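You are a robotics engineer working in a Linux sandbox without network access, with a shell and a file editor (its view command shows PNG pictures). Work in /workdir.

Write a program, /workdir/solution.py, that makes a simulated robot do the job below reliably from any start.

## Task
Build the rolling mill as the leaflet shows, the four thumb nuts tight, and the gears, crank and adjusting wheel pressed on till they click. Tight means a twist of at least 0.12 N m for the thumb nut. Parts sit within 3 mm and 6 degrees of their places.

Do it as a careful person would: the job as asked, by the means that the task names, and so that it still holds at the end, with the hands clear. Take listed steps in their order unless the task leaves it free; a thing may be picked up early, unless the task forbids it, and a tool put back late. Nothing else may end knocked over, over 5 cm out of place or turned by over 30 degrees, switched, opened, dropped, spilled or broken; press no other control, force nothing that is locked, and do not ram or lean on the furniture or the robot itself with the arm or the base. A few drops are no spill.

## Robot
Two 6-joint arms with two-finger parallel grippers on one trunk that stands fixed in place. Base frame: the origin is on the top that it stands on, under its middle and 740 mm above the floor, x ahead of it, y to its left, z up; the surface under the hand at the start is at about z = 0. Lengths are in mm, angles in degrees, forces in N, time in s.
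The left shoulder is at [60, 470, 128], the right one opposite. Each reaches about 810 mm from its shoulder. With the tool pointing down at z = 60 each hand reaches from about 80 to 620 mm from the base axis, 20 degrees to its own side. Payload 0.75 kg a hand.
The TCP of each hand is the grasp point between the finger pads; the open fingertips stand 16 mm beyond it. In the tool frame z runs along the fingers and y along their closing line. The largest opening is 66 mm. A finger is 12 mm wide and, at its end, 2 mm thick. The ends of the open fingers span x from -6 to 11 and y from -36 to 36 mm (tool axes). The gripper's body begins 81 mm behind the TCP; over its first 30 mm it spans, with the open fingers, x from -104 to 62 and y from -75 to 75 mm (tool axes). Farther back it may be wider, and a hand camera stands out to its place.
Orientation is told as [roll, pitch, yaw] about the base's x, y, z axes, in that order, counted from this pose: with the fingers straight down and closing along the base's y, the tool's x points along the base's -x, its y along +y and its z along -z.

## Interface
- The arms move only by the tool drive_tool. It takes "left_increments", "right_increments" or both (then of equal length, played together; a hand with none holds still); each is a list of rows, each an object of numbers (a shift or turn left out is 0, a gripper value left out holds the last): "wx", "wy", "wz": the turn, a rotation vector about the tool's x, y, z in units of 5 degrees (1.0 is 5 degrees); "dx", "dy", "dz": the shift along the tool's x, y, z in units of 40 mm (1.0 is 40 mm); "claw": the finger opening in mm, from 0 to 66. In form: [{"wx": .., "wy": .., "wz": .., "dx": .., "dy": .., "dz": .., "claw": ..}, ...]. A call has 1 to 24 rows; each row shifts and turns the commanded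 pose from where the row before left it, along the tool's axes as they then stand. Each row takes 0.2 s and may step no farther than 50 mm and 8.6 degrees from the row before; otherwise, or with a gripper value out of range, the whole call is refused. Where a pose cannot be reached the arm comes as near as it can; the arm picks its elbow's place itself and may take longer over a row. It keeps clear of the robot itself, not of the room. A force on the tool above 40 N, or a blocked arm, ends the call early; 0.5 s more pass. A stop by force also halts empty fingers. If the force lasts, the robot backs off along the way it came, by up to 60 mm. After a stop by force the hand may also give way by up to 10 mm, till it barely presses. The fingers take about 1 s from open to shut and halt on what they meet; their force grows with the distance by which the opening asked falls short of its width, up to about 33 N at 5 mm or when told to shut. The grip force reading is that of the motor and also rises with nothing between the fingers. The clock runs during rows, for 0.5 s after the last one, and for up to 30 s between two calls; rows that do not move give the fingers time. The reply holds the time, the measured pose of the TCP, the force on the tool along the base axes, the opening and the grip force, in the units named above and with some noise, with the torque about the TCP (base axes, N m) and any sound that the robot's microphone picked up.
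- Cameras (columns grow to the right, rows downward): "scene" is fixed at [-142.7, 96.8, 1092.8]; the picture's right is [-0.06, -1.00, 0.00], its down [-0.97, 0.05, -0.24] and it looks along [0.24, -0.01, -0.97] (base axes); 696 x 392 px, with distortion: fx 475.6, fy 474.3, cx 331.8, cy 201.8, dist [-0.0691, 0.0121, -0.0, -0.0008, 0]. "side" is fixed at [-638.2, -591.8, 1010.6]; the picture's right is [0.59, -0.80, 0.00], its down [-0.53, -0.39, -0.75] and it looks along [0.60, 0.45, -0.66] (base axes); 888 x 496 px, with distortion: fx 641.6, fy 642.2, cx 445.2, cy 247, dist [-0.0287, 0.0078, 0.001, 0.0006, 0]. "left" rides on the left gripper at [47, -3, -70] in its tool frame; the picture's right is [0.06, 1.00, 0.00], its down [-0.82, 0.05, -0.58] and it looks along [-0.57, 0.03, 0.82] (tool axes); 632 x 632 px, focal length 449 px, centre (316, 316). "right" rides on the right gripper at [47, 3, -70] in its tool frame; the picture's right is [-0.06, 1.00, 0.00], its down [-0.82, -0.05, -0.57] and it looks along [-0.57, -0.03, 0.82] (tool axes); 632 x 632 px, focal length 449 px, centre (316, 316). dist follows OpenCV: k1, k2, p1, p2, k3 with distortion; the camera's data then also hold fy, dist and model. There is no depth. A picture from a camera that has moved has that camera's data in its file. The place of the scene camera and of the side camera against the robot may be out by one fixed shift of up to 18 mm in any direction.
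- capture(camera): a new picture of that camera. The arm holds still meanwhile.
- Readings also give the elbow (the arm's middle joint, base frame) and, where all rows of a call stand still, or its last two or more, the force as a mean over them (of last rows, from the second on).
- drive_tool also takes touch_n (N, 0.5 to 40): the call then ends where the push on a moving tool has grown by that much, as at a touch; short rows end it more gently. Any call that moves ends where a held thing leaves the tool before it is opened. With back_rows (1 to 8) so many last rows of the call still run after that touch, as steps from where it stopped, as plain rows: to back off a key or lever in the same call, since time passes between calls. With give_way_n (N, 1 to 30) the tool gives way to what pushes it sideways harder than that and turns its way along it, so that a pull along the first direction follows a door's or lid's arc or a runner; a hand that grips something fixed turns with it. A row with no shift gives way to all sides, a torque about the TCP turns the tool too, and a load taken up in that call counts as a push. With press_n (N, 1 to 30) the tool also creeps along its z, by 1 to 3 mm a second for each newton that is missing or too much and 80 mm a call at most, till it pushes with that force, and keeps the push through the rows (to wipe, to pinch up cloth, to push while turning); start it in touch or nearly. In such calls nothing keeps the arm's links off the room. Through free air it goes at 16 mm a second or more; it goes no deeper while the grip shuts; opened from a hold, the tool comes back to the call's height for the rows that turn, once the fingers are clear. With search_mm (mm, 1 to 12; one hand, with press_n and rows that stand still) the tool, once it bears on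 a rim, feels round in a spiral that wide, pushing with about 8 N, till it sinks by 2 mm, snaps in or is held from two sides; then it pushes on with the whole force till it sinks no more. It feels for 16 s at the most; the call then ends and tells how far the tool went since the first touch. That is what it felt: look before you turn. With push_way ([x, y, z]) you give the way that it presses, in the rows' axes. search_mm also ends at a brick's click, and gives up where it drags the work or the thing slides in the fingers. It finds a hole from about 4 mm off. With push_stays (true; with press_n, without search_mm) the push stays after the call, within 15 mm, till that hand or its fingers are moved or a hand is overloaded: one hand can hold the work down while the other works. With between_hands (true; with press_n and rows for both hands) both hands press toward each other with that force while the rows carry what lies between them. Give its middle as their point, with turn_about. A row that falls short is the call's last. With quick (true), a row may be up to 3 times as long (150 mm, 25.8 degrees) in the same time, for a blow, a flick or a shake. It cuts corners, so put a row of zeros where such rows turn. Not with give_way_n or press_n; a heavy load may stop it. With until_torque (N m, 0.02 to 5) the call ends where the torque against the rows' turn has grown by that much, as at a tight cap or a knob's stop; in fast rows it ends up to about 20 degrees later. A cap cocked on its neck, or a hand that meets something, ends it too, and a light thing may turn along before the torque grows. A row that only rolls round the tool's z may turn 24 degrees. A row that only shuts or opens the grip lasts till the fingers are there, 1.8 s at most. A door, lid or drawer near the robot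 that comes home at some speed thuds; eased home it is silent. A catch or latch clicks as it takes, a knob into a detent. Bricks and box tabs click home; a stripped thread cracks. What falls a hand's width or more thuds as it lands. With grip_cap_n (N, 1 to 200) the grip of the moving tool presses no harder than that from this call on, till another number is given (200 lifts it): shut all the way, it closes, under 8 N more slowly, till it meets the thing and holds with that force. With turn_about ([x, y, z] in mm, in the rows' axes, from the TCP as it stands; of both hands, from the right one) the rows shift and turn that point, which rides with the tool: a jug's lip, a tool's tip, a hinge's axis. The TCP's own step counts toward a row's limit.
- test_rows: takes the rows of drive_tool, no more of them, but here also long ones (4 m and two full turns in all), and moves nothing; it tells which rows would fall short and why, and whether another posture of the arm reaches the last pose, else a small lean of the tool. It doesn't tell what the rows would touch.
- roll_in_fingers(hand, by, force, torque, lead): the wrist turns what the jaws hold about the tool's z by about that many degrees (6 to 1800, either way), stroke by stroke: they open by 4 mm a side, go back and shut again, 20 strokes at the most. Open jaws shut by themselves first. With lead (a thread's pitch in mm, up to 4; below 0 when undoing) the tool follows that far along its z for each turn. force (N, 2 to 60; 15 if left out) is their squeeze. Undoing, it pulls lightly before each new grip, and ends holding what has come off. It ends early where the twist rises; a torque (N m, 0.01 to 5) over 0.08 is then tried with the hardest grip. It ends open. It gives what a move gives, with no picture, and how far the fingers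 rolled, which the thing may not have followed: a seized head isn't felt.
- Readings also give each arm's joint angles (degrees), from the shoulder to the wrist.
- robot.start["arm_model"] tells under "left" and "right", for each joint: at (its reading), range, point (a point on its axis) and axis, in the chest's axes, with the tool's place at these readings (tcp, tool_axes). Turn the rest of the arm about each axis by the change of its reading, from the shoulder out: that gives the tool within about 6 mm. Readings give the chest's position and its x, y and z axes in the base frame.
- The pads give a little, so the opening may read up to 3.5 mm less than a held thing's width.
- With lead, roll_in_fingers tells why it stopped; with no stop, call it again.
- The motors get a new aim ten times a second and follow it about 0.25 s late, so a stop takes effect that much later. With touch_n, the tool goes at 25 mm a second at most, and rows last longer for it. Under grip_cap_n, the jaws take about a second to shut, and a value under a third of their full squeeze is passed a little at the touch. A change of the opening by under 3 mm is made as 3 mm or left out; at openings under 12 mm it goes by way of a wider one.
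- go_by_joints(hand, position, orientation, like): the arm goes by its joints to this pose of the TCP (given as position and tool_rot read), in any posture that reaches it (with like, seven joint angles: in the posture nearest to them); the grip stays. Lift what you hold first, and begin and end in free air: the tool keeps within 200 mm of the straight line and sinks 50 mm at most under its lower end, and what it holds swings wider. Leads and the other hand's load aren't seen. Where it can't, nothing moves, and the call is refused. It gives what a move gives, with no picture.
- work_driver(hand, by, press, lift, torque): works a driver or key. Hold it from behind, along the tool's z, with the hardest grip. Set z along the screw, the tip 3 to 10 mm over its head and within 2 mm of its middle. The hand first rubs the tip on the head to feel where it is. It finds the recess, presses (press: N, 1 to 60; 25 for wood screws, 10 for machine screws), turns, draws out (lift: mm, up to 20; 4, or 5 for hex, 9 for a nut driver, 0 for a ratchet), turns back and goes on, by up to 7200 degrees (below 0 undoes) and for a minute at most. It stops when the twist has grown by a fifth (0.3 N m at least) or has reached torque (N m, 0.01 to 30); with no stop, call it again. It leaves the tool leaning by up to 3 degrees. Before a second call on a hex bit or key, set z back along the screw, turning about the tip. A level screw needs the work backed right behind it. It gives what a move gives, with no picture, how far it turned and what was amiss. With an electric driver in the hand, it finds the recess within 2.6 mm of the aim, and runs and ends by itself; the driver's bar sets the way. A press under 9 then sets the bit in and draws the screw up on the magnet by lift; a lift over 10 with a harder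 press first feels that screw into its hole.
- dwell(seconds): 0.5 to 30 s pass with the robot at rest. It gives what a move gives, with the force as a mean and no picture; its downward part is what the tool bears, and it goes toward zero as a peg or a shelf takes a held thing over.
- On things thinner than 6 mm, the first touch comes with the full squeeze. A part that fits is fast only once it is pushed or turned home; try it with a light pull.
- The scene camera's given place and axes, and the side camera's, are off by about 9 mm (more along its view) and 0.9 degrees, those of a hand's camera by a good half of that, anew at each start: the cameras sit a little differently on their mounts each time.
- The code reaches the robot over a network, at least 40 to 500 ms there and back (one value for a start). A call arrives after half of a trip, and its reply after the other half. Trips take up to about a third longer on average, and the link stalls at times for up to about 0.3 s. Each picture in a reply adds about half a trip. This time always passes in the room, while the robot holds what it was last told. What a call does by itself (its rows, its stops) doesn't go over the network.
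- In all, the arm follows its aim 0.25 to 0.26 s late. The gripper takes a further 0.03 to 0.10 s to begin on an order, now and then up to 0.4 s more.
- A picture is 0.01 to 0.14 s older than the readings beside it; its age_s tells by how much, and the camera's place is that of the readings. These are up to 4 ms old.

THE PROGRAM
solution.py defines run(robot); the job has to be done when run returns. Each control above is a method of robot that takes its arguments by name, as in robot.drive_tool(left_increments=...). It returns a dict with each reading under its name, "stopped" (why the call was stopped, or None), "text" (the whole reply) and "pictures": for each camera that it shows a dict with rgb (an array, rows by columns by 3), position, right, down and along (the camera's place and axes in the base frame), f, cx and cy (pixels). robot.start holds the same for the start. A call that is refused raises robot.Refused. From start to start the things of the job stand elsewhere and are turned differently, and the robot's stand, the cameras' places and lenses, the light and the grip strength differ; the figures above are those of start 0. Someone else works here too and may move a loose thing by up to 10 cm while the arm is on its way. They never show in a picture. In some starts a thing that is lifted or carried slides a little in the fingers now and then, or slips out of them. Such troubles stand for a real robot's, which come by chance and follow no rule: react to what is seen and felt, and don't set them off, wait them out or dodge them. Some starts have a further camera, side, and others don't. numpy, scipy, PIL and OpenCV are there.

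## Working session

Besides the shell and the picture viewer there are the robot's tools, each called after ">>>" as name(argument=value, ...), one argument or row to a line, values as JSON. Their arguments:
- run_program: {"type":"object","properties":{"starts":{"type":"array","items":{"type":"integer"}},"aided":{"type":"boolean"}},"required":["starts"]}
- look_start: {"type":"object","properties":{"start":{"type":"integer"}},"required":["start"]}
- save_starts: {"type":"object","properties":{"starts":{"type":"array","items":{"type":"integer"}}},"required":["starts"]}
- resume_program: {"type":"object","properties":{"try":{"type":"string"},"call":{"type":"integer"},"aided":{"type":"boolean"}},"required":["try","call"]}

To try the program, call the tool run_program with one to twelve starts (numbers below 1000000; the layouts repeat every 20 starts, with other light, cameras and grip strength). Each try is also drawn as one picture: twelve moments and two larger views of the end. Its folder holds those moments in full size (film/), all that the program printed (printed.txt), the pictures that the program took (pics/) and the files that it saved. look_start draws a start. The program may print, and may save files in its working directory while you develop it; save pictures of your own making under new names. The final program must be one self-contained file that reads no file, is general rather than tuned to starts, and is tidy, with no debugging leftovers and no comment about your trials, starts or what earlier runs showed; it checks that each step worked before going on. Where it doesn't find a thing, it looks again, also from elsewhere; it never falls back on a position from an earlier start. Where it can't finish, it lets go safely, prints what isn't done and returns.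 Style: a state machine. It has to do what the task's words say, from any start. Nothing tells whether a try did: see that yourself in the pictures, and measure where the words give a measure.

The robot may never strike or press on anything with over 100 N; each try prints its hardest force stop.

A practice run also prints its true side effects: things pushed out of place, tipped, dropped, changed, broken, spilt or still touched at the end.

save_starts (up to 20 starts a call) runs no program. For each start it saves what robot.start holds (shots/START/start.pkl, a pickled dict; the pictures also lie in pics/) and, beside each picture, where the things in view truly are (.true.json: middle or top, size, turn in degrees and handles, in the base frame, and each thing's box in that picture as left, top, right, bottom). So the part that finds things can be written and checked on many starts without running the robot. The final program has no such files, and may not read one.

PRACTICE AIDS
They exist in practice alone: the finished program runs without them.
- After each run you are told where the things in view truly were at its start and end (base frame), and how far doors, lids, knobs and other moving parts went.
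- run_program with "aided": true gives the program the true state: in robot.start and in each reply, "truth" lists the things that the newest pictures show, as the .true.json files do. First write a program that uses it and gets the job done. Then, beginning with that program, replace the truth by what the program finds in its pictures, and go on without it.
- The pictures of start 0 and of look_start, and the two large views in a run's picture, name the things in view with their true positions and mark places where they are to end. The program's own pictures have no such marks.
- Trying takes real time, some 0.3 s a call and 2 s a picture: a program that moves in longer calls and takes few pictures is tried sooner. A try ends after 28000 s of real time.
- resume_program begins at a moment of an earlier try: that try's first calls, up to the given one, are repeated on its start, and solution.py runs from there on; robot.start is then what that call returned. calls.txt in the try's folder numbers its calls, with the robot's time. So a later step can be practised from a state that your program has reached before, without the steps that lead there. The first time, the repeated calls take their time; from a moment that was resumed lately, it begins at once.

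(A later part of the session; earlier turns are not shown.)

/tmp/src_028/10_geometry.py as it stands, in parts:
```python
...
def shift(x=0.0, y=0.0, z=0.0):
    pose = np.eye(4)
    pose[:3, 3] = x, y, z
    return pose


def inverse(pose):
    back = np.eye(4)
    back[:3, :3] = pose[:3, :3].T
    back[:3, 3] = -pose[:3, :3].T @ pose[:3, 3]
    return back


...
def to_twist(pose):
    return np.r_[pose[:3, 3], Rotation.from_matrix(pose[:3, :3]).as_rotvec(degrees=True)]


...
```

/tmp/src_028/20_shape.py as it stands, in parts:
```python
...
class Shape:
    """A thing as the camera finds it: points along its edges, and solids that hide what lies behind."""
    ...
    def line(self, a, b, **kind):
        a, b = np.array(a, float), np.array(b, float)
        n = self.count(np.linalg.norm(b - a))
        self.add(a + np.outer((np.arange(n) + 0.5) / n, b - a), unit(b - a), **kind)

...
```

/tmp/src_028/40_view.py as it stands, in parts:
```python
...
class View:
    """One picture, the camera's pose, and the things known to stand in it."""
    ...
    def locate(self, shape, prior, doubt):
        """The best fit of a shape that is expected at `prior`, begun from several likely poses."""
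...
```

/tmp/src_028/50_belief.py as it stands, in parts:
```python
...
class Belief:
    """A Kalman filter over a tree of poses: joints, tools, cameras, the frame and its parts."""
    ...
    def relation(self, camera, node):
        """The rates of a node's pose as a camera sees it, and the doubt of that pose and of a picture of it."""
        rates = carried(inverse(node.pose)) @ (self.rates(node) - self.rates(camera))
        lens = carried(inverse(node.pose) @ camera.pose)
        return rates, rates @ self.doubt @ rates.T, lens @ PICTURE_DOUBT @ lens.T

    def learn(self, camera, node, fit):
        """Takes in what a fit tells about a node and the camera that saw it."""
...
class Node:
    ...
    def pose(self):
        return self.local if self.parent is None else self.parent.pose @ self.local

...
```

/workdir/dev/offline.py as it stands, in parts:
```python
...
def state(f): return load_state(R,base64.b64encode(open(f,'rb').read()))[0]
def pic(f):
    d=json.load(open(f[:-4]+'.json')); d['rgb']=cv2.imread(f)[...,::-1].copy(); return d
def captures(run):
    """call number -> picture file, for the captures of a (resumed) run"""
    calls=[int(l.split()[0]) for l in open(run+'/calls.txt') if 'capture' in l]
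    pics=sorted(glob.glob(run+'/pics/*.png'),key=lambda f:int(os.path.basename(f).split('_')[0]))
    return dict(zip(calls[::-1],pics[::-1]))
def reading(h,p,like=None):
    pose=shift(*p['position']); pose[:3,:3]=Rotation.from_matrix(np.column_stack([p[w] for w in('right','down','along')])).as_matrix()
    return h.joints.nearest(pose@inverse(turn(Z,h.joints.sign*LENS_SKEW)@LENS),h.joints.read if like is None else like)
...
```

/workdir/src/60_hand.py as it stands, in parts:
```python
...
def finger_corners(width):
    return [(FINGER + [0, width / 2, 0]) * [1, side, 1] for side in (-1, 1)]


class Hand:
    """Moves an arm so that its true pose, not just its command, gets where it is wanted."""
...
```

```bash
cd /workdir; cat > /tmp/mount.py <<'E'
exec(open('/workdir/dev/offline.py').read())
import sys
for run in sorted(glob.glob('/workdir/runs/030_*'))+sorted(glob.glob('/workdir/runs/028_*')):
    caps=captures(run); out=[]
    ss=sorted(glob.glob(run+'/s0*_choose.bin')); m0=state(ss[0]); m1=state(ss[-1])
    for side in('right','left'):
        res=[]
        for c,f in sorted(caps.items())[:26]:
            if side not in f or len(res)>=4: continue
            h=Hand(R,side,Belief()); p=pic(f); nominal=h.camera.local
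            h.joints.read=reading(h,p)
            fingers = Shape(2.0)
            for corners in finger_corners(h.width):
                for a, b in ((0, 1), (1, 2), (3, 4)): fingers.line(corners[a], corners[b])
            view = View(p, h.camera.pose); _, known, noise = h.tool.belief.relation(h.camera, h.tool)
            fit = view.locate(fingers, h.tool.pose, known + noise); h.tool.belief.learn(h.camera,h.tool,fit)
            res.append('%.2f %s'%(fit.score,to_twist(inverse(nominal)@h.camera.local)[:3].round(1)))
        print(run[-2:],side[0],' '.join(res),'| end',to_twist(inverse(nominal)@m1.bench.hands[side].camera.local)[:3].round(1))
E
python3 /tmp/mount.py
```

```text
60 r 0.82 [-1.1 -4.8  0.1] 0.85 [-1.4 -4.7  0.1] 0.82 [-1.2 -4.7 -0. ] 0.77 [-1.4 -4.7 -0.1] | end [-1.6 -4.4 -0. ]
60 l 0.84 [-1.8 -6.4 -5.4] 0.82 [-2.  -6.4 -5.4] 0.85 [-2.  -6.4 -5.4] 0.84 [-2.  -6.5 -5.4] | end [-1.8 -6.1 -5.5]
61 r 0.83 [ 2.   2.3 -3.2] 0.81 [ 1.9  2.4 -3.2] 0.87 [ 1.9  2.3 -3.2] 0.83 [ 1.8  2.3 -3.1] | end [ 1.7  2.9 -3.3]
61 l 0.82 [-0.3 -5.3  5.2] 0.80 [-0.3 -5.3  5.2] 0.84 [-0.2 -5.3  5.2] 0.86 [-0.3 -5.3  5.2] | end [-0.1 -4.7  5.1]
63 r 0.85 [-1.5 -5.5 -1.2] 0.84 [-1.4 -5.4 -1.3] 0.85 [-1.4 -5.5 -1.2] 0.82 [-1.4 -5.4 -1.3] | end [-2.  -5.  -1.3]
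63 l 0.82 [-5.7 -1.3 -0.8] 0.82 [-5.6 -1.3 -0.9] 0.86 [-5.6 -1.3 -0.8] 0.83 [-5.6 -1.4 -0.9] | end [-5.4 -0.9 -0.9]
64 r 0.53 [ 6.6 -3.3 -1.5] 0.51 [ 2.2 -0.5  1.2] 0.84 [ 2.1 -6.3  7.1] 0.49 [ 2.5 -0.4  1.2] | end [ 1.8 -5.7  6.6]
64 l 0.62 [ 4.4 -9.1 13.3] 0.62 [ 4.6 -9.  13.2] 0.44 [-0.2 -6.  -5.4] 0.59 [ 4.2 -8.8 13.1] | end [ 3.  -9.   8.5]
66 r 0.84 [ 0.8  4.5 -4.1] 0.84 [ 0.8  4.5 -4.1] 0.84 [ 0.8  4.5 -4.1] 0.86 [ 0.7  4.5 -4.1] | end [ 0.7  5.2 -4.2]
66 l 0.74 [-0.1 -2.6  1.6] 0.79 [-0.  -2.7  1.6] 0.85 [-0.1 -2.7  1.6] 0.85 [-0.2 -2.6  1.6] | end [ 0.4 -1.9  1.3]
68 r 0.86 [-4.2 -6.  -2.2] 0.83 [-4.3 -5.9 -2.2] 0.85 [-4.2 -5.9 -2.3] 0.85 [-4.3 -5.8 -2.4] | end [-4.7 -5.6 -2.1]
68 l 0.78 [ 2.2 -1.2 11. ] 0.82 [ 2.2 -1.2 10.9] 0.83 [ 2.3 -1.1 10.9] 0.86 [ 2.3 -1.2 11. ] | end [ 2.5 -0.8 10.9]
69 r 0.85 [-1.9 -3.7 -2.5] 0.82 [-2.  -3.6 -2.5] 0.86 [-2.  -3.6 -2.5] 0.78 [-2.1 -3.8 -2.6] | end [-2.2 -3.2 -2.8]
69 l 0.80 [-6.6  1.9 -2.9] 0.86 [-6.5  1.9 -2.9] 0.85 [-6.4  2.  -2.9] 0.83 [-6.5  1.8 -2.9] | end [-6.3  2.4 -3.2]
72 r 0.80 [  5.8  -2.1 -10.1] 0.77 [  6.   -2.2 -10.1] 0.83 [  5.9  -2.  -10.1] 0.84 [  5.7  -2.  -10.1] | end [  5.2  -1.2 -10.3]
72 l 0.82 [0.3 0.3 1.3] 0.81 [0.4 0.3 1.3] 0.86 [0.4 0.3 1.3] 0.84 [0.4 0.3 1.3] | end [0.6 0.8 1.3]
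74 r 0.82 [-6.4 -0.6  0. ] 0.79 [-6.5 -0.6  0.1] 0.85 [-6.2 -0.6 -0. ] 0.87 [-6.3 -0.6  0. ] | end [-6.5 -0.1 -0.1]
74 l 0.83 [-5.2  3.9 -3.8] 0.71 [-0.4  1.6  4.9] 0.87 [-5.2  3.9 -3.8] 0.86 [-5.2  4.  -3.9] | end [-4.8  4.4 -3.9]
75 r 0.84 [-0.5 -7.4  4.9] 0.83 [-0.4 -7.2  4.9] 0.85 [-0.3 -7.3  4.9] 0.81 [-0.4 -7.3  4.9] | end [-1.1 -7.2  4.8]
75 l 0.80 [-1.1 -3.3 -4.8] 0.79 [-0.9 -3.3 -4.9] 0.82 [-1.  -3.2 -4.9] 0.85 [-1.  -3.1 -4.8] | end [-0.6 -3.1 -4.9]
77 r 0.72 [-1.1  1.6  1.7] 0.66 [-5.2 -1.  11.8] 0.79 [-0.5  1.6  1.7] 0.58 [-1.4 -4.   7.3] | end [-1.3  1.9  1.9]
77 l 0.69 [-1.4  1.5  6.9] 0.70 [-2.   1.5  6.9] 0.69 [-1.4  1.5  7. ] 0.69 [-0.6  1.5  6.9] | end [-1.5  1.6  6.9]
78 r 0.84 [-2.  -4.4  1.9] 0.84 [-2.1 -4.5  1.9] 0.83 [-2.2 -4.2  1.9] 0.83 [-2.3 -4.4  1.9] | end [-2.5 -3.7  1.8]
78 l 0.79 [-1.4 -0.9  0.3] 0.80 [-1.3 -1.   0.3] 0.87 [-1.4 -1.   0.3] 0.86 [-1.4 -0.9  0.3] | end [-1.1 -0.4  0.4]
42 r 0.86 [-1.4 -3.2 -0.5] 0.81 [-1.5 -3.2 -0.5] 0.85 [-1.4 -3.2 -0.6] 0.85 [-1.5 -3.1 -0.6] | end [-1.9 -2.4 -0.7]
42 l 0.78 [ 0.2 -1.3  5.7] 0.81 [ 0.4 -1.5  5.7] 0.81 [ 0.4 -1.4  5.6] 0.83 [ 0.4 -1.4  5.7] | end [ 0.4 -1.   5.7]
44 r 0.86 [ 6.9 -0.2 -1.4] 0.83 [ 6.7 -0.1 -1.5] 0.86 [ 6.7 -0.2 -1.5] 0.83 [ 6.7 -0.1 -1.6] | end [ 6.5  0.4 -1.9]
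44 l 0.85 [-0.  -1.3  5.8] 0.79 [ 0.  -1.2  5.7] 0.82 [ 0.  -1.4  5.8] 0.85 [ 0.  -1.3  5.8] | end [ 0.4 -0.5  6.1]
45 r 0.45 [  2.3   8.9 -11.2] 0.37 [ 0.7  1.8 -1.5] 0.37 [-2.   5.9  3.6] 0.47 [-2.9  9.1  4.7] | end [-8.6 11.7 12.8]
45 l 0.77 [ 2.1 -1.9  8.3] 0.77 [ 2.1 -1.9  8.2] 0.79 [ 2.1 -1.9  8.2] 0.83 [ 2.  -1.9  8.3] | end [ 2.3 -1.5  8.2]
46 r 0.84 [1.6 0.6 1.4] 0.84 [1.6 0.7 1.4] 0.83 [1.6 0.6 1.3] 0.84 [1.6 0.6 1.4] | end [1.3 1.2 1.1]
46 l 0.77 [ 3.3 -4.9 -2.8] 0.80 [ 3.6 -4.9 -2.9] 0.85 [ 3.3 -4.8 -2.8] 0.84 [ 3.3 -4.8 -2.9] | end [ 3.7 -4.1 -3.1]
47 r 0.86 [-1.9 -3.7  7.1] 0.83 [-2.  -3.6  7.1] 0.84 [-1.9 -3.6  7.1] 0.84 [-1.9 -3.6  7. ] | end [-2.5 -3.3  7.1]
47 l 0.79 [-1.1 -0.1  3.2] 0.81 [-1.  -0.1  3.1] 0.85 [-1.  -0.1  3.2] 0.84 [-1.1 -0.1  3.1] | end [-0.7  0.4  3.2]
50 r 0.84 [-7.2 -6.4 -5.8] 0.82 [-7.2 -6.3 -5.9] 0.85 [-7.1 -6.3 -5.9] 0.83 [-7.2 -6.3 -5.9] | end [-7.7 -6.  -5.9]
50 l 0.82 [ 3. -4. -3.] 0.82 [ 3.1 -4.  -3.1] 0.82 [ 3.2 -3.9 -3.1] 0.84 [ 3.1 -4.  -3. ] | end [ 3.5 -3.5 -3.1]
51 r 0.84 [-2.6  0.2  4.9] 0.86 [-2.7  0.3  4.9] 0.86 [-2.6  0.3  4.9] 0.82 [-2.7  0.3  4.9] | end [-2.9  0.9  4.5]
51 l 0.84 [-0.2 -5.5 -4. ] 0.82 [-0.1 -5.5 -4. ] 0.85 [-0.2 -5.5 -4. ] 0.85 [-0.2 -5.4 -4. ] | end [ 0.2 -4.9 -4.1]
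53 r 0.78 [-3.4 -8.6 -5.8] 0.77 [-3.3 -8.8 -5.7] 0.82 [-3.2 -8.4 -5.9] 0.83 [-3.4 -8.5 -5.8] | end [-3.8 -8.1 -6.3]
53 l 0.82 [2.1 0.2 3.3] 0.73 [2.3 0.1 3.3] 0.86 [2.2 0.2 3.3] 0.85 [2.1 0.3 3.3] | end [2.4 0.8 2.9]
55 r 0.84 [-4.2 -1.4  1.5] 0.83 [-4.1 -1.3  1.5] 0.86 [-4.  -1.3  1.5] 0.82 [-4.2 -1.3  1.4] | end [-4.6 -1.   1.5]
55 l 0.78 [-1.6 -0.7  2.2] 0.78 [-1.6 -0.8  2.1] 0.81 [-1.5 -0.7  2.1] 0.84 [-1.5 -0.7  2.2] | end [-1.2 -0.5  2.2]
56 r 0.83 [-3.   0.1  1.5] 0.83 [-3.1  0.2  1.5] 0.87 [-3.   0.2  1.5] 0.86 [-3.1  0.1  1.5] | end [-3.3  1.2  0.7]
56 l 0.80 [-1.5 -7.2 -8.1] 0.77 [-1.4 -7.2 -8.2] 0.83 [-1.3 -7.2 -8.1] 0.86 [-1.4 -7.2 -8.1] | end [-1.  -6.5 -8.8]
58 r 0.64 [-2.2 -4.2 -0.2] 0.63 [ 0.4 -5.5 -0.3] 0.85 [-1.1 -4.6  0.3] 0.76 [-1.2 -4.7  0.3] | end [-2.4 -3.8 -0.2]
58 l 0.81 [3.8 0.5 4.9] 0.78 [3.9 0.5 4.9] 0.86 [3.8 0.5 4.9] 0.87 [3.8 0.6 4.9] | end [4.1 1.1 5. ]
59 r 0.84 [ 6.  -1.7 12.8] 0.61 [ 5.8 -1.1 12.1] 0.84 [ 5.9 -1.8 12.7] 0.83 [ 5.9 -1.7 12.7] | end [ 5.7 -1.1 12.6]
59 l 0.77 [-2.7 -1.5 -2.8] 0.79 [-2.8 -1.5 -2.9] 0.82 [-2.5 -1.5 -2.8] 0.86 [-2.6 -1.4 -2.9] | end [-2.7 -1.2 -2.9]
```

```bash
cd /workdir; cat > /tmp/mount2.py <<'E'
exec(open('/workdir/dev/offline.py').read())
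import sys,time
for s in ('030_start64','028_start45','030_start77','028_start58','030_start74','028_start59'):
    run='/workdir/runs/'+s; caps=captures(run)
    for side in('right','left'):
        res=[]; t0=time.time()
        for c,f in sorted(caps.items())[:26]:
            if side not in f or len(res)>=4: continue
            h=Hand(R,side,Belief()); p=pic(f); nominal=h.camera.local
            h.joints.read=reading(h,p)
            fingers = Shape(2.0)
            for corners in finger_corners(h.width):
                for a, b in ((0, 1), (1, 2), (3, 4)): fingers.line(corners[a], corners[b])
            view = View(p, h.camera.pose); _, known, noise = h.tool.belief.relation(h.camera, h.tool)
            starts=[h.tool.pose@shift(*o) for o in itertools.product((-9,0,9),repeat=3)]
            rough=max((view.locate(fingers,st,0.5*(known+noise)) for st in starts),key=lambda f:f.score)
            fit = view.fit(fingers, h.tool.pose, known + noise, rough.pose,(1.5,1,1,0.8)); h.tool.belief.learn(h.camera,h.tool,fit)
            res.append('%.2f %s'%(fit.score,to_twist(inverse(nominal)@h.camera.local)[:3].round(1)))
        print(run[-2:],side[0],' '.join(res),'%.1fs'%((time.time()-t0)/4))
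E
python3 /tmp/mount2.py
```

```text
64 r 0.81 [ 2.1 -6.3  7.1] 0.84 [ 2.  -6.2  7. ] 0.84 [ 2.1 -6.3  7.1] 0.79 [ 2.1 -6.3  7. ] 2.8s
64 l 0.84 [ 2.2 -8.1  4.7] 0.79 [ 2.3 -8.2  4.7] 0.79 [ 2.3 -8.1  4.6] 0.86 [ 2.3 -8.   4.7] 2.3s
45 r 0.86 [-5.8  4.7 15.5] 0.81 [-5.6  4.7 15.4] 0.85 [-5.7  4.6 15.4] 0.83 [-5.7  4.6 15.4] 2.8s
45 l 0.77 [ 2.1 -1.9  8.3] 0.77 [ 2.1 -1.9  8.2] 0.79 [ 2.1 -1.9  8.2] 0.83 [ 2.  -1.9  8.3] 3.1s
77 r 0.84 [-0.5  1.6  1.7] 0.83 [-0.6  1.6  1.6] 0.87 [-0.5  1.6  1.6] 0.82 [-0.5  1.7  1.5] 3.3s
77 l 0.76 [-2.1  1.4  6.9] 0.80 [-2.   1.5  6.9] 0.85 [-2.   1.5  6.9] 0.81 [-2.1  1.3  6.9] 3.0s
58 r 0.84 [-1.  -4.7  0.3] 0.75 [-1.  -4.7  0.3] 0.85 [-1.1 -4.6  0.3] 0.76 [-1.2 -4.7  0.3] 2.6s
58 l 0.81 [3.8 0.5 4.9] 0.78 [3.9 0.5 4.9] 0.86 [3.8 0.5 4.9] 0.87 [3.8 0.6 4.9] 3.0s
74 r 0.82 [-6.4 -0.6  0. ] 0.79 [-6.5 -0.6  0.1] 0.85 [-6.2 -0.6 -0. ] 0.87 [-6.3 -0.6  0. ] 3.0s
74 l 0.83 [-5.2  3.9 -3.8] 0.75 [-5.1  3.9 -3.8] 0.87 [-5.2  3.9 -3.8] 0.86 [-5.2  4.  -3.9] 2.7s
59 r 0.84 [ 6.  -1.7 12.8] 0.78 [ 6.1 -1.8 12.7] 0.84 [ 5.9 -1.8 12.7] 0.83 [ 5.9 -1.7 12.7] 2.4s
59 l 0.77 [-2.7 -1.5 -2.8] 0.79 [-2.8 -1.5 -2.9] 0.82 [-2.5 -1.5 -2.8] 0.86 [-2.6 -1.4 -2.9] 2.9s
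```

```bash
cd /workdir; wc -l src/*; cat src/00_head* src/10_geometry* src/20_shape*
```

```text
   18 src/00_head.py
   74 src/10_geometry.py
  125 src/20_shape.py
  161 src/30_parts.py
  209 src/40_view.py
   81 src/50_belief.py
   74 src/55_joints.py
  264 src/60_hand.py
  269 src/70_bench.py
   71 src/80_steps.py
  436 src/90_machine.py
 1782 total
"""Builds the rolling mill of the leaflet with two soft-jointed arms.

Every thing is found by fitting its edges in the hand cameras' pictures.  One Kalman filter holds
the things' poses together with the errors of the arms and cameras, so each part is aimed at its
place as the hand that holds it sees both.  A state machine takes the leaflet's steps in order and
checks each before the next.  Lengths are in mm, angles in degrees, forces in N.
"""

import contextlib
import dataclasses
import functools
import itertools

import cv2
import numpy as np
from scipy.spatial.transform import Rotation


# ---------------------------------------------------------------- geometry

X, Y, Z = np.eye(3)


def unit(v):
    return v / np.maximum(np.linalg.norm(v, axis=-1, keepdims=True), 1e-9)


def turn(axis, degrees):
    """A 4 x 4 turn about an axis through the origin."""
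    pose = np.eye(4)
    pose[:3, :3] = cv2.Rodrigues(np.asarray(axis, float) * np.radians(degrees))[0]
    return pose


def shift(x=0.0, y=0.0, z=0.0):
    pose = np.eye(4)
    pose[:3, 3] = x, y, z
    return pose


def inverse(pose):
    back = np.eye(4)
    back[:3, :3] = pose[:3, :3].T
    back[:3, 3] = -pose[:3, :3].T @ pose[:3, 3]
    return back


def apply(pose, points):
    return points @ pose[:3, :3].T + pose[:3, 3]


def from_twist(twist):
    """The pose for six numbers: a shift in mm and a rotation vector in degrees."""
    return shift(*twist[:3]) @ turn(twist[3:], 1.0)


def to_twist(pose):
    return np.r_[pose[:3, 3], Rotation.from_matrix(pose[:3, :3]).as_rotvec(degrees=True)]


def apart(a, b):
    """Distance and angle between two poses."""
    twist = to_twist(inverse(a) @ b)
    return np.linalg.norm(twist[:3]), np.linalg.norm(twist[3:])


def between(a, b, share):
    return a @ from_twist(share * to_twist(inverse(a) @ b))


def heading(pose):
    return np.degrees(np.arctan2(pose[1, 0], pose[0, 0]))


def wrapped(degrees, period=360.0):
    return (degrees + period / 2) % period - period / 2


def spread(*sigmas):
    return np.diag(np.square(np.array(sigmas, float)))


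def carried(pose):
    """Takes a small twist in the axes of `pose` to the same motion in its parent's axes."""
    rot = pose[:3, :3]
    return np.block([[rot, np.radians(np.cross(pose[:3, 3], rot.T).T)], [np.zeros((3, 3)), rot]])


def raised(pose, height):
    return shift(z=height) @ pose


# ---------------------------------------------------------------- shapes

class Shape:
    """A thing as the camera finds it: points along its edges, and solids that hide what lies behind."""

    def __init__(self, spacing=1.5):
        self.spacing = spacing
        self.runs = []
        self.boxes = []
        self.rods = []

    def count(self, length):
        return max(2, int(length / self.spacing))

    def add(self, points, along, outward=(0, 0, 0), radius=0.0, side=0, weight=1.0, bright=0):
        """`bright` is 1 where the edge's left, seen from outside, is the brighter side, and -1 for its right."""
        n = len(points)
        self.runs.append(np.column_stack([
            points, np.broadcast_to(along, (n, 3)), np.broadcast_to(outward, (n, 3)),
            np.tile([radius, side, weight, len(self.runs), bright], (n, 1))]))

    def line(self, a, b, **kind):
        a, b = np.array(a, float), np.array(b, float)
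        n = self.count(np.linalg.norm(b - a))
        self.add(a + np.outer((np.arange(n) + 0.5) / n, b - a), unit(b - a), **kind)

    def loop(self, corners, **kind):
        for a, b in zip(corners, corners[1:] + corners[:1]):
            self.line(a, b, **kind)

    def ring(self, axis, centre, radius, arc=(0, 360), **kind):
        u, v = np.eye(3)[(axis + 1) % 3], np.eye(3)[(axis + 2) % 3]
        pieces = max(1, round((arc[1] - arc[0]) / 90))
        ends = np.radians(np.linspace(*arc, pieces + 1))
        for first, last in zip(ends, ends[1:]):
            n = self.count(1.3 * radius * (last - first)) + 1
            angle = (first + (last - first) * (np.arange(n) + 0.5) / n)[:, None]
            self.add(centre + radius * (np.cos(angle) * u + np.sin(angle) * v),
                     np.cos(angle) * v - np.sin(angle) * u, **kind)

    def solid(self, low, high, inset=0.3):
        self.boxes.append((np.array(low, float) + inset, np.array(high, float) - inset))

    def box(self, low, high, rounding=0.0, foot=0.5, weight=1.0):
        """A block with its twelve edges; `foot` weighs those that it stands on."""
        self.solid(low, high, 0.3 + 0.35 * rounding)
        core = np.array([np.add(low, rounding), np.subtract(high, rounding)])
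        for axis, first, second in itertools.product(range(3), (0, 1), (0, 1)):
            ends, outward = core.copy(), np.zeros(3)
            for other, end in (((axis + 1) % 3, first), ((axis + 2) % 3, second)):
                ends[:, other] = core[end, other]
                outward[other] = 2 * end - 1
            share = foot if outward[2] < 0 else 1.0
            if share:
                self.line(*ends, outward=unit(outward), radius=rounding, weight=weight * share)

    def rod(self, axis, start, length, radius, rims=(1.0, 1.0), weight=1.0):
        """A cylinder with its two flanks and, as `rims` weighs them, its two rims."""
        start = np.array(start, float)
        end = start + length * np.eye(3)[axis]
        self.rods.append((axis, start, length, radius))
        for side in (-1, 1) if weight else ():
            self.line(start, end, radius=radius, side=side, weight=weight)
        for centre, share in zip((start, end), rims):
            if share:
                self.ring(axis, centre, radius, weight=share)

    def table(self):
        return np.vstack(self.runs)

    def core(self):
        """A few points spread through the thing's body."""
        edges = self.table[::len(self.table) // 60, :3]
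        points = np.vstack([edges.mean(axis=0) + share * (edges - edges.mean(axis=0)) for share in (0.8, 0.45)])
        points = points[self.distance(points) < 0]
        return points[::len(points) // 20]

    def outline(self, eye):
        """Where the edges lie as seen from `eye`: points, directions, and which of them face it."""
        points, along, outward = self.table[:, 0:3], self.table[:, 3:6], self.table[:, 6:9]
        radius, side = self.table[:, 9:10], self.table[:, 10:11]
        sight = eye - points
        sight -= along * np.sum(sight * along, axis=1, keepdims=True)
        sine = np.minimum(radius / np.maximum(np.linalg.norm(sight, axis=1, keepdims=True), 1e-6), 1)
        sight = unit(sight)
        across = np.cross(along, sight)
        lean = np.sum(across * outward, axis=1, keepdims=True)
        across = across * np.where(side, side, np.sign(lean)) * np.sqrt(1 - sine ** 2) + sight * sine
        grazed = (side != 0) | (np.abs(lean) > 0.707)
        facing = grazed[:, 0] | (np.sum(sight * outward, axis=1) >= 0)
        return points + radius * np.where(grazed, across, outward), along, facing

    def hides(self, points, eye):
        """Which of the points this thing's solids keep from `eye`."""
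        way = eye - points + 1e-7
        first = 0.5 / np.linalg.norm(way, axis=1)
        hidden = np.zeros(len(points), bool)
        for low, high in self.boxes:
            a, b = (low - points) / way, (high - points) / way
            hidden |= np.maximum(np.minimum(a, b).max(1), first) < np.minimum(np.maximum(a, b).min(1), 1)
        for axis, start, length, radius in self.rods:
            others = [(axis + 1) % 3, (axis + 2) % 3]
            offset, flat = (points - start)[:, others], way[:, others]
            square = np.sum(flat ** 2, axis=1)
            middle = -np.sum(offset * flat, axis=1) / square
            depth = middle ** 2 - (np.sum(offset ** 2, axis=1) - (radius - 0.25) ** 2) / square
            half = np.sqrt(np.maximum(depth, 0))
            a = (start[axis] + 0.25 - points[:, axis]) / way[:, axis]
            b = a + (length - 0.5) / way[:, axis]
            hidden |= (np.maximum.reduce([middle - half, np.minimum(a, b), first])
                       < np.minimum(np.minimum(middle + half, np.maximum(a, b)), 1))
        return hidden

    def distance(self, points):
        """How far the points lie from this thing's solids."""
        gaps = [np.maximum(low - points, points - high) for low, high in self.boxes]
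        for axis, start, length, radius in self.rods:
            offset = np.roll(points - start, -axis, axis=-1)
            gaps.append(np.stack([np.abs(offset[..., 0] - length / 2) - length / 2,
                                  np.hypot(offset[..., 1], offset[..., 2]) - radius], axis=-1))
        return np.min([np.linalg.norm(np.maximum(gap, 0), axis=-1) + np.minimum(gap.max(axis=-1), 0) for gap in gaps], axis=0)
```

```bash
cd /workdir; cat src/30_parts*
```

```text
# ---------------------------------------------------------------- the mill's parts
# Upright parts have their origin under their middle, rollers in the middle of the barrel.
# The frame's x runs along the rollers to the drive side; its nameplate faces -y.

POSTS = list(itertools.product((-40, 40), (-22, 22)))
POST_TOP = 145.2
LOWER_AXIS, UPPER_AXIS = 69.5, 102.55
YOKE_TOP = 136.0
NUT_SEAT = 137.0
TRAY_FLOOR = 6.0
HUB_WIDTH, GEAR_FACE = 21.1, 8.0


def frame_shape(posts):
    shape = Shape(2.0)
    shape.box((-61.8, -54.8, 0), (61.8, 54.8, 10), rounding=1.3)
    shape.box((-51.3, -33.1, 6), (51.3, 33.1, 50), rounding=3.4, foot=0)
    shape.loop([(x, -33.2, z) for x, z in ((-35.2, 17.8), (35.2, 17.8), (35.2, 43.3), (-35.2, 43.3))])
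    for x, y in itertools.product((-48, 48), (-44, 44)):
        shape.loop([(x + 6.26 * np.sin(a), y + 6.26 * np.cos(a), 17) for a in np.arange(6) * np.pi / 3])
        shape.rod(2, (x, y, 10), 7, 5.6, rims=(0, 0), weight=0)
    for x, y in posts:
        shape.rod(2, (x, y, 50), 82, 4, rims=(0, 0))
        shape.rod(2, (x, y, 132), POST_TOP - 132.7, 4, rims=(0, 0), weight=0.5)
        shape.ring(2, (x, y, POST_TOP), 3, weight=1.5)
    return shape


def block_shape(height, notch_below, notch_above):
    shape = Shape()
    half, end, notch = 8.9, 29.85, 7.4
    shape.solid((-9, -notch - 1, notch * notch_below), (9, notch + 1, height - notch * notch_above))
    for side in (-1, 1):
        shape.solid((-9, min(side * notch, side * 30), 0), (9, max(side * notch, side * 30), height))
        shape.ring(2, (0, side * 22, height - 1), 4.4, bright=-1, weight=1.5)
        for y in (-end, end):
            shape.line((side * half, y, 0), (side * half, y, height))
    for z, notched, arc, weight in ((0, notch_below, (0, 180), 0.6), (height, notch_above, (180, 360), 1.0)):
        for first, last in ((-end, -notch), (notch, end)) if notched else ((-end, end),):
            shape.loop([(-half, first, z), (half, first, z), (half, last, z), (-half, last, z)], weight=weight)
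        for x in (-half, half) if notched else ():
            shape.ring(0, (x, 0, z), notch, arc)
    return shape


def roller_shape(tip):
    shape = Shape()
    shape.rod(0, (-29.5, 0, 0), 59, 15.9)
    shape.rod(0, (-52, 0, 0), 22.5, 7, rims=(1, 0))
    shape.rod(0, (29.5, 0, 0), 21.5, 7, rims=(0, 1))
    shape.rod(0, (51, 0, 0), tip - 51, 5, rims=(0, 1))
    return shape


def groove_shape():
    shape = Shape()
    for x in (1.1, 7.1, 13.5, 16, 21.2, 24.5):
        shape.ring(0, (x, 0, 0), 15.9, (15, 165))
    return shape


def yoke_shape():
    shape = Shape()
    quarter = [(48.9, 29.9), (31.1, 29.9), (31.1, 14.9)]
    half = quarter + [(-x, y) for x, y in reversed(quarter)]
    corners = half + [(-x, -y) for x, y in half]
    shape.loop([(x, y, 0) for x, y in corners], weight=0.6)
    shape.loop([(x, y, 11.7) for x, y in corners])
    for x, y in corners:
        shape.line((x, y, 0), (x, y, 11.7))
    for x, y in POSTS:
        shape.ring(2, (x, y, 10.8), 4.4, bright=-1, weight=1.5)
    shape.solid((-32, -15, 0), (32, 15, 11.7))
    shape.solid((-49, -30, 0), (-31, 30, 11.7))
    shape.solid((31, -30, 0), (49, 30, 11.7))
    shape.rod(2, (0, 0, 11.7), 8.3, 10.3, rims=(0.5, 1))
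    shape.rod(2, (0, 0, 20), 11.3, 4, rims=(0, 0))
    shape.ring(2, (0, 0, 32), 3.3)
    return shape


def nut_shape():
    shape = Shape(1.0)
    shape.rod(2, (0, 0, 0), 12.8, 10.45, rims=(0.5, 0))
    shape.ring(2, (0, 0, 14), 9.45)
    shape.ring(2, (0, 0, 12.7), 4.3, bright=-1, weight=2)
    return shape


def add_hub(shape, foot, chamfer, bright):
    shape.rod(2, (0, 0, foot), 13.5 - foot, HUB_WIDTH / 2, rims=(0.5, 0.7))
    shape.ring(2, (0, 0, 14), 10, weight=0.7)
    shape.ring(2, (0, 0, 14), 5.2 + chamfer, weight=0.7)
    shape.ring(2, (0, 0, 14 - chamfer), 5.2, bright=bright, weight=1.2)


def gear_shape():
    shape = Shape(1.0)
    shape.rod(2, (0, 0, 0), GEAR_FACE, 16.6, rims=(0, 0), weight=0)
    shape.ring(2, (0, 0, GEAR_FACE), 15.6, weight=0.6)
    add_hub(shape, GEAR_FACE, 0.5, -1)
    return shape


def crank_shape():
    shape = Shape(1.2)
    add_hub(shape, 0, 1.2, 0)
    shape.box((7, -6.9, 0), (54.7, 6.9, 6.6), rounding=1.0)
    shape.rod(2, (46.8, 0, 9), 40, 7.8, rims=(0, 0))
    shape.ring(2, (46.8, 0, 53.7), 5.5, weight=0.5)
    return shape


def wheel_shape():
    shape = Shape(1.2)
    shape.rod(2, (0, 0, 0), 13, 10, rims=(0, 0), weight=0)
    shape.rod(2, (0, 0, 13), 10, 21.85, rims=(0.7, 1))
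    shape.ring(2, (0, 0, 25.3), 20, weight=0.4)
    for angle in range(0, 360, 18):
        tick = apply(turn(Z, angle), np.array([(14, -0.45, 25.5), (18.3, -0.45, 25.5), (18.3, 0.45, 25.5), (14, 0.45, 25.5)]))
        shape.line(*tick[:2], bright=1)
        shape.line(*tick[2:], bright=1)
    return shape


@dataclasses.dataclass(eq=False)
class Kind:
    """A sort of part: its looks, the turn after which they repeat, its weight, how high its origin rests, and
    the score that a fit of it needs."""
    name: str
    shape: Shape
    colour: str
    period: float
    weight: float = 0.0
    rest: float = 0.0
    least: float = 0.55


GROOVES = groove_shape()
PLINTH = Kind("frame", frame_shape([]), "green", 360)
FRAME = Kind("frame", frame_shape(POSTS), "green", 360)
BEARING = Kind("bottom bearing", block_shape(20, False, True), "copper", 180, 1.4)
SPACER = Kind("spacer bearing", block_shape(33, True, True), "brass", 180, 2.2)
PRESSURE = Kind("pressure block", block_shape(21, True, False), "grey", 180, 1.4)
PLAIN = Kind("plain roller", roller_shape(81.5), "grey", 360, 4.2, rest=16, least=0.45)
GROOVED = Kind("grooved roller", roller_shape(64.7), "grey", 360, 4.0, rest=16, least=0.45)
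YOKE = Kind("yoke", yoke_shape(), "green", 180, 3.0)
NUT = Kind("thumb nut", nut_shape(), "brass", 0, 0.3)
GEAR = Kind("gear", gear_shape(), "grey", 0, 0.5)
CRANK = Kind("crank", crank_shape(), "red", 360, 0.6)
WHEEL = Kind("adjusting wheel", wheel_shape(), "black", 18, 0.4, least=0.5)

COLOURS = {
    # bounds on the hue, the saturation, and the brightness against the picture's median
    "green": ((95, 180), (0.09, 9), (0, 9)),
    "red": ((-35, 35), (0.12, 9), (0, 9)),
    "copper": ((20, 62), (0.12, 9), (0, 9)),
    "brass": ((54, 100), (0.15, 9), (0, 9)),
    "grey": ((-181, 181), (0, 0.2), (0.3, 9)),
    "black": ((-181, 181), (0, 0.3), (0, 1.2)),
}
```

```bash
cd /workdir; cat src/40_view* src/50_belief*
```

```text
# ---------------------------------------------------------------- fitting shapes to pictures

DRAWS = 1.3 * np.random.default_rng(0).standard_normal((1500, 6))


@dataclasses.dataclass
class Fit:
    """A shape's pose in one picture, how well its edges were met, and what they tell about it."""
    pose: np.ndarray
    score: float = 0.0
    seen: float = 0.0
    information: np.ndarray = None
    pull: np.ndarray = None


class View:
    """One picture, the camera's pose, and the things known to stand in it."""

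    def __init__(self, picture, pose):
        self.rgb = picture["rgb"]
        self.pose = pose
        self.focal = picture["f"]
        self.centre = np.array([picture["cx"], picture["cy"]]) - 0.5
        self.size = np.array(self.rgb.shape[1::-1])
        self.blind = np.zeros(self.rgb.shape[:2], np.uint8)
        self.standing = []
        image = cv2.GaussianBlur(np.sqrt(self.rgb.astype(np.float32) + 10), (0, 0), 0.7)
        self.slope = [cv2.Scharr(image, cv2.CV_32F, *way) for way in ((1, 0), (0, 1))]
        grain = np.percentile(np.sum(self.slope[0][::3, ::3] ** 2 + self.slope[1][::3, ::3] ** 2, axis=2), 40)
        self.slope = [s / (np.sqrt(grain) + 0.7) for s in self.slope]

    def pixels(self, points):
        """Pixels of points given in the camera's axes."""
        return points[..., :2] / np.maximum(points[..., 2:], 5.0) * self.focal + self.centre

    def project(self, points):
        return self.pixels(apply(inverse(self.pose), points))

    def shows(self, pixels, border=3):
        inside = np.all((pixels > border) & (pixels < self.size - 1 - border), axis=-1)
        at = np.where(inside[..., None], pixels + 0.5, 0).astype(int)
        return inside & (self.blind[at[..., 1], at[..., 0]] == 0)

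    def visible(self, shape, pose):
        """The edge points of a shape that this picture shows: points, directions, rows of its table."""
        eye = inverse(pose) @ self.pose[:, 3]
        points, along, facing = shape.outline(eye[:3])
        rows = np.flatnonzero(facing & self.shows(self.project(apply(pose, points))))
        mouths = points + np.abs(shape.table[:, 13:14]) * Z
        rows = rows[~shape.hides(mouths[rows], eye[:3])]
        for other, other_pose in self.standing:
            back = inverse(other_pose)
            rows = rows[~other.hides(apply(back @ pose, mouths[rows]), (back @ self.pose)[:3, 3])]
        return points[rows], along[rows], rows

    def linearise(self, pose, points, along):
        """Pixels of edge points, the edges' normals there, and how a twist of the pose moves them."""
        local = inverse(self.pose) @ pose
        placed = apply(local, points)
        pixels = self.pixels(placed)
        run = self.pixels(placed + 0.1 * along @ local[:3, :3].T) - pixels
        normals = unit(run[:, ::-1] * [1, -1])
        depth = np.maximum(placed[:, 2:], 5.0)
        outward = -np.sum(normals * (pixels - self.centre), axis=1, keepdims=True)
        rate = np.hstack([normals * self.focal, outward]) / depth @ local[:3, :3]
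        return pixels, normals, np.hstack([rate, np.radians(np.cross(points, rate))]), np.linalg.norm(run, axis=1) * 10

    def edges(self, pixels, normals, bright, reach):
        """Along each normal: the offsets at which the picture has an edge of that direction, and its clarity."""
        offsets = np.arange(-np.ceil(reach) - 1, np.ceil(reach) + 1.5, 0.5)
        line = pixels[:, None] + offsets[None, :, None] * normals[:, None]
        tangent = (normals[:, ::-1] * [1, -1])[:, None]
        gx, gy = (sum(cv2.remap(s, (line + k * tangent).astype(np.float32), None, cv2.INTER_LINEAR,
                                borderMode=cv2.BORDER_REPLICATE) for k in (-1.2, 0, 1.2)) / 3 for s in self.slope)
        nx, ny = normals[:, 0, None, None], normals[:, 1, None, None]
        rise = gx * nx + gy * ny
        height = np.linalg.norm(rise, axis=2) * (rise.sum(axis=2) * bright[:, None] >= 0)
        skew = np.linalg.norm(gx * ny - gy * nx, axis=2)[:, 1:-1]
        before, here, after = height[:, :-2], height[:, 1:-1], height[:, 2:]
        peak = (here >= before) & (here > after) & self.shows(line[:, 1:-1], 1)
        fine = 0.25 * (before - after) / np.minimum(before - 2 * here + after, -1e-6)
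        clarity = np.maximum(here - 1.5 * skew, 0) ** 2
        return offsets[1:-1] + np.clip(fine, -0.5, 0.5), np.where(peak, clarity / (clarity + 4.0), 0)

    def match(self, pixels, normals, bright, blur):
        """The likeliest edge near each point: its offset, and the trust that it earns."""
        offsets, clarity = self.edges(pixels, normals, bright, 2.5 * blur)
        likely = clarity ** 2 * np.exp(-0.5 * (offsets / blur) ** 2)
        total = likely.sum(axis=1)
        return np.sum(likely * offsets, axis=1) / (total + 1e-9), total / (total + 0.15)

    def fit(self, shape, prior, doubt, start=None, blurs=(4, 3, 2, 1.5, 1, 1, 0.8)):
        """Draws a shape onto the picture's edges, held to `prior` with the covariance `doubt`."""
        pose = prior if start is None else start
        stiffness = np.linalg.inv(doubt)
        for step, blur in enumerate(blurs):
            if step % 2 == 0:
                points, along, rows = self.visible(shape, pose)
                if len(rows) < 8:
                    return Fit(pose)
            pixels, normals, rates, stretch = self.linearise(pose, points, along)
            offsets, trust = self.match(pixels, normals, shape.table[rows, 13], blur)
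            length = shape.table[rows, 11] * np.minimum(stretch * shape.spacing, 5.0)
            runs = shape.table[rows, 12].astype(int)
            weights = length * trust
            weights = weights / (15.0 + np.bincount(runs, weights)[runs]) / (0.4 * blur) ** 2
            information = rates.T @ (rates * weights[:, None])
            pull = rates.T @ (weights * offsets)
            twist = np.linalg.solve(information + stiffness, pull - stiffness @ to_twist(inverse(prior) @ pose))
            pose = pose @ from_twist(twist)
        return Fit(pose, np.sum(length * trust) / np.sum(length), np.sum(length), information, pull - information @ twist)

    def field(self):
        """The crisp edges' directions as doubled angles, blurred so that a rough pose already meets them."""
        gx, gy = self.slope
        xx, yy, xy = np.sum(gx * gx, axis=2), np.sum(gy * gy, axis=2), np.sum(gx * gy, axis=2)
        height = np.sqrt(xx + yy)
        crisp = np.maximum(height - 0.8 * cv2.GaussianBlur(height, (0, 0), 2.5), 0) ** 2 * (self.blind == 0)
        field = np.dstack([xx - yy, 2 * xy]) * (crisp / (crisp + 2) / (xx + yy + 1))[..., None]
        return cv2.GaussianBlur(field.astype(np.float32), (0, 0), 1.6)

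    def scan(self, shape, pose, twists):
        """Rough scores of a shape at many small twists off a pose."""
        points, along, rows = self.visible(shape, pose)
        if len(rows) < 20:
            return np.zeros(len(twists))
        points, along, rows = (values[::len(rows) // 120 + 1] for values in (points, along, rows))
        _, normals, _, stretch = self.linearise(pose, points, along)
        moved = points + twists[:, None, :3] + np.cross(np.radians(twists[:, None, 3:]), points)
        field = cv2.remap(self.field, self.project(apply(pose, moved)).astype(np.float32), None, cv2.INTER_LINEAR)
        nx, ny = normals.T
        weights = shape.table[rows, 11] * np.minimum(stretch * shape.spacing, 5.0)
        return (field[..., 0] * (nx * nx - ny * ny) + field[..., 1] * 2 * nx * ny) @ weights / weights.sum()

    def locate(self, shape, prior, doubt):
        """The best fit of a shape that is expected at `prior`, begun from several likely poses."""
        points, along, rows = self.visible(shape, prior)
        if len(rows) < 20:
            return Fit(prior)
        rates = self.linearise(prior, points, along)[2]
        root = np.linalg.cholesky(doubt)
        twists, starts = DRAWS @ root.T, []
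        scores = self.scan(shape, prior, twists) - 0.001 * np.sum(DRAWS ** 2, axis=1)
        for twist in twists[np.argsort(-scores)[:40]]:
            if len(starts) < 8 and all(np.std(rates @ (twist - other)) > 1.8 for other in starts):
                starts.append(twist)
        fits = [self.fit(shape, prior, doubt)]
        fits += [self.fit(shape, prior, doubt, prior @ from_twist(twist), (2.5, 2, 1.5, 1, 1, 0.8)) for twist in starts]
        strain = [np.sum(np.linalg.solve(root, to_twist(inverse(prior) @ fit.pose)) ** 2) for fit in fits]
        return fits[np.argmax([fit.score - 0.002 * cost for fit, cost in zip(fits, strain)])]

    def marked(self, shape, pose):
        """Whether the picture has a shape's holes and ticks, or its edges if it has none of those."""
        points, along, rows = self.visible(shape, pose)
        bright = shape.table[rows, 13]
        telling = (bright != 0) | ~shape.table[:, 13].any()
        if telling.sum() < 10:
            return False
        pixels, normals, _, _ = self.linearise(pose, points[telling], along[telling])
        return self.match(pixels, normals, bright[telling], 1.5)[1].mean() > 0.2

    def bears_out(self, kind, fit):
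        """Whether a fit is good enough, and of the right colour and markings, to be a part of this kind."""
        if kind in (PLAIN, GROOVED) and self.marked(GROOVES, fit.pose) != (kind is GROOVED):
            return False
        return (fit.score > kind.least and self.marked(kind.shape, fit.pose)
                and self.coloured(kind.colour, apply(fit.pose, kind.shape.core)))

    def tones(self):
        red, green, blue = np.moveaxis(cv2.blur(self.rgb.astype(np.float32), (3, 3)) + 2, 2, 0)
        brightness = np.maximum(red, green)
        return np.dstack([np.log(red / green), np.log(green / blue), brightness / np.median(brightness[self.blind == 0])])

    def coloured(self, colour, points):
        """Whether a set of points, or each of several sets, shows a colour on average."""
        pixels = self.project(points)
        shown = self.shows(pixels)[..., None]
        at = np.where(shown, pixels + 0.5, 0).astype(int)
        tone = np.sum(self.tones[at[..., 1], at[..., 0]] * shown, axis=-2) / (shown.sum(axis=-2) + 1e-9)
        red, yellow, brightness = np.moveaxis(tone, -1, 0)
        values = np.stack([np.degrees(np.arctan2(yellow, red)), np.hypot(red, yellow), brightness], axis=-1)
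        low, high = np.transpose(COLOURS[colour])
        return (shown.mean(axis=(-2, -1)) > 0.6) & np.all((values >= low) & (values < high), axis=-1)

    def search(self, kind, low, high, level, headings, most):
        """The likeliest poses of a kind of part that rests at `level` between the corners `low` and `high`."""
        side = 44
        grid = np.array([(x, y, 0) for x in range(1 - side // 2, side // 2, 2) for y in range(1 - side // 2, side // 2, 2)])
        found = []
        for x, y in itertools.product(*(np.arange(a + side / 2, b + side / 2, side) for a, b in zip(low, high))):
            if not self.shows(self.project(grid + [x, y, level])).any():
                continue
            for angle in headings:
                pose = shift(x, y, level + kind.rest) @ turn(Z, angle)
                steps = grid[self.coloured(kind.colour, grid[:, None] + apply(pose, kind.shape.core))]
                if len(steps):
                    scores = self.scan(kind.shape, pose, np.hstack([steps @ pose[:3, :3], 0 * steps]))
                    found.append((scores.max(), shift(*steps[scores.argmax()]) @ pose))
        poses = []
        for score, pose in sorted(found, key=lambda entry: -entry[0]):
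            if score > 0.05 and all(gap > 8 or angle > 20 for gap, angle in (apart(pose, other) for other in poses)):
                poses.append(pose)
                if len(poses) == most:
                    break
        return poses


# ---------------------------------------------------------------- what is believed

PICTURE_DOUBT = spread(0.15, 0.15, 0.25, 0.05, 0.05, 0.05)


class Belief:
    """A Kalman filter over a tree of poses: joints, tools, cameras, the frame and its parts."""

    def __init__(self):
        self.nodes = []
        self.doubt = np.zeros((0, 0))

    def enlist(self, node):
        self.nodes.append(node)
        self.doubt = np.pad(self.doubt, (0, 6))
        return slice(len(self.doubt) - 6, len(self.doubt))

    def rates(self, node):
        """How the state's errors move a node, as a twist in the base frame."""
        rates = np.zeros((6, len(self.doubt)))
        while node is not None:
            rates[:, node.slot] = node.own_rates()
            node = node.parent
        return rates

    def relation(self, camera, node):
        """The rates of a node's pose as a camera sees it, and the doubt of that pose and of a picture of it."""
        rates = carried(inverse(node.pose)) @ (self.rates(node) - self.rates(camera))
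        lens = carried(inverse(node.pose) @ camera.pose)
        return rates, rates @ self.doubt @ rates.T, lens @ PICTURE_DOUBT @ lens.T

    def learn(self, camera, node, fit):
        """Takes in what a fit tells about a node and the camera that saw it."""
        rates, known, noise = self.relation(camera, node)
        surprise = fit.pull - fit.information @ to_twist(inverse(fit.pose) @ node.pose)
        gain = self.doubt @ rates.T @ np.linalg.inv(np.eye(6) + fit.information @ (known + noise))
        change = gain @ surprise
        self.doubt = self.doubt - gain @ fit.information @ rates @ self.doubt
        self.doubt = (self.doubt + self.doubt.T) / 2
        for each in self.nodes:
            each.nudge(change[each.slot])


class Node:
    """A pose that is known only roughly, relative to a parent (None for the base frame)."""

    def __init__(self, belief, parent, local, doubt):
        self.belief = belief
        self.slot = belief.enlist(self)
        self.attach(parent, local, doubt)

    def attach(self, parent, local, doubt):
        self.parent, self.local = parent, local
        self.fade(0.0, doubt)

    def fade(self, kept, doubt):
        """Keeps only a share of what is known about this node, and adds a doubt."""
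        self.belief.doubt[self.slot] *= kept
        self.belief.doubt[:, self.slot] *= kept
        self.belief.doubt[self.slot, self.slot] += doubt

    @property
    def pose(self):
        return self.local if self.parent is None else self.parent.pose @ self.local

    def own_rates(self):
        return carried(self.pose)

    def nudge(self, twist):
        self.local = self.local @ from_twist(twist)


class Thing(Node):
    """The frame or one of its parts."""

    def __init__(self, belief, kind):
        super().__init__(belief, None, np.eye(4), np.zeros((6, 6)))
        self.kind = kind
        self.built_in = False
```

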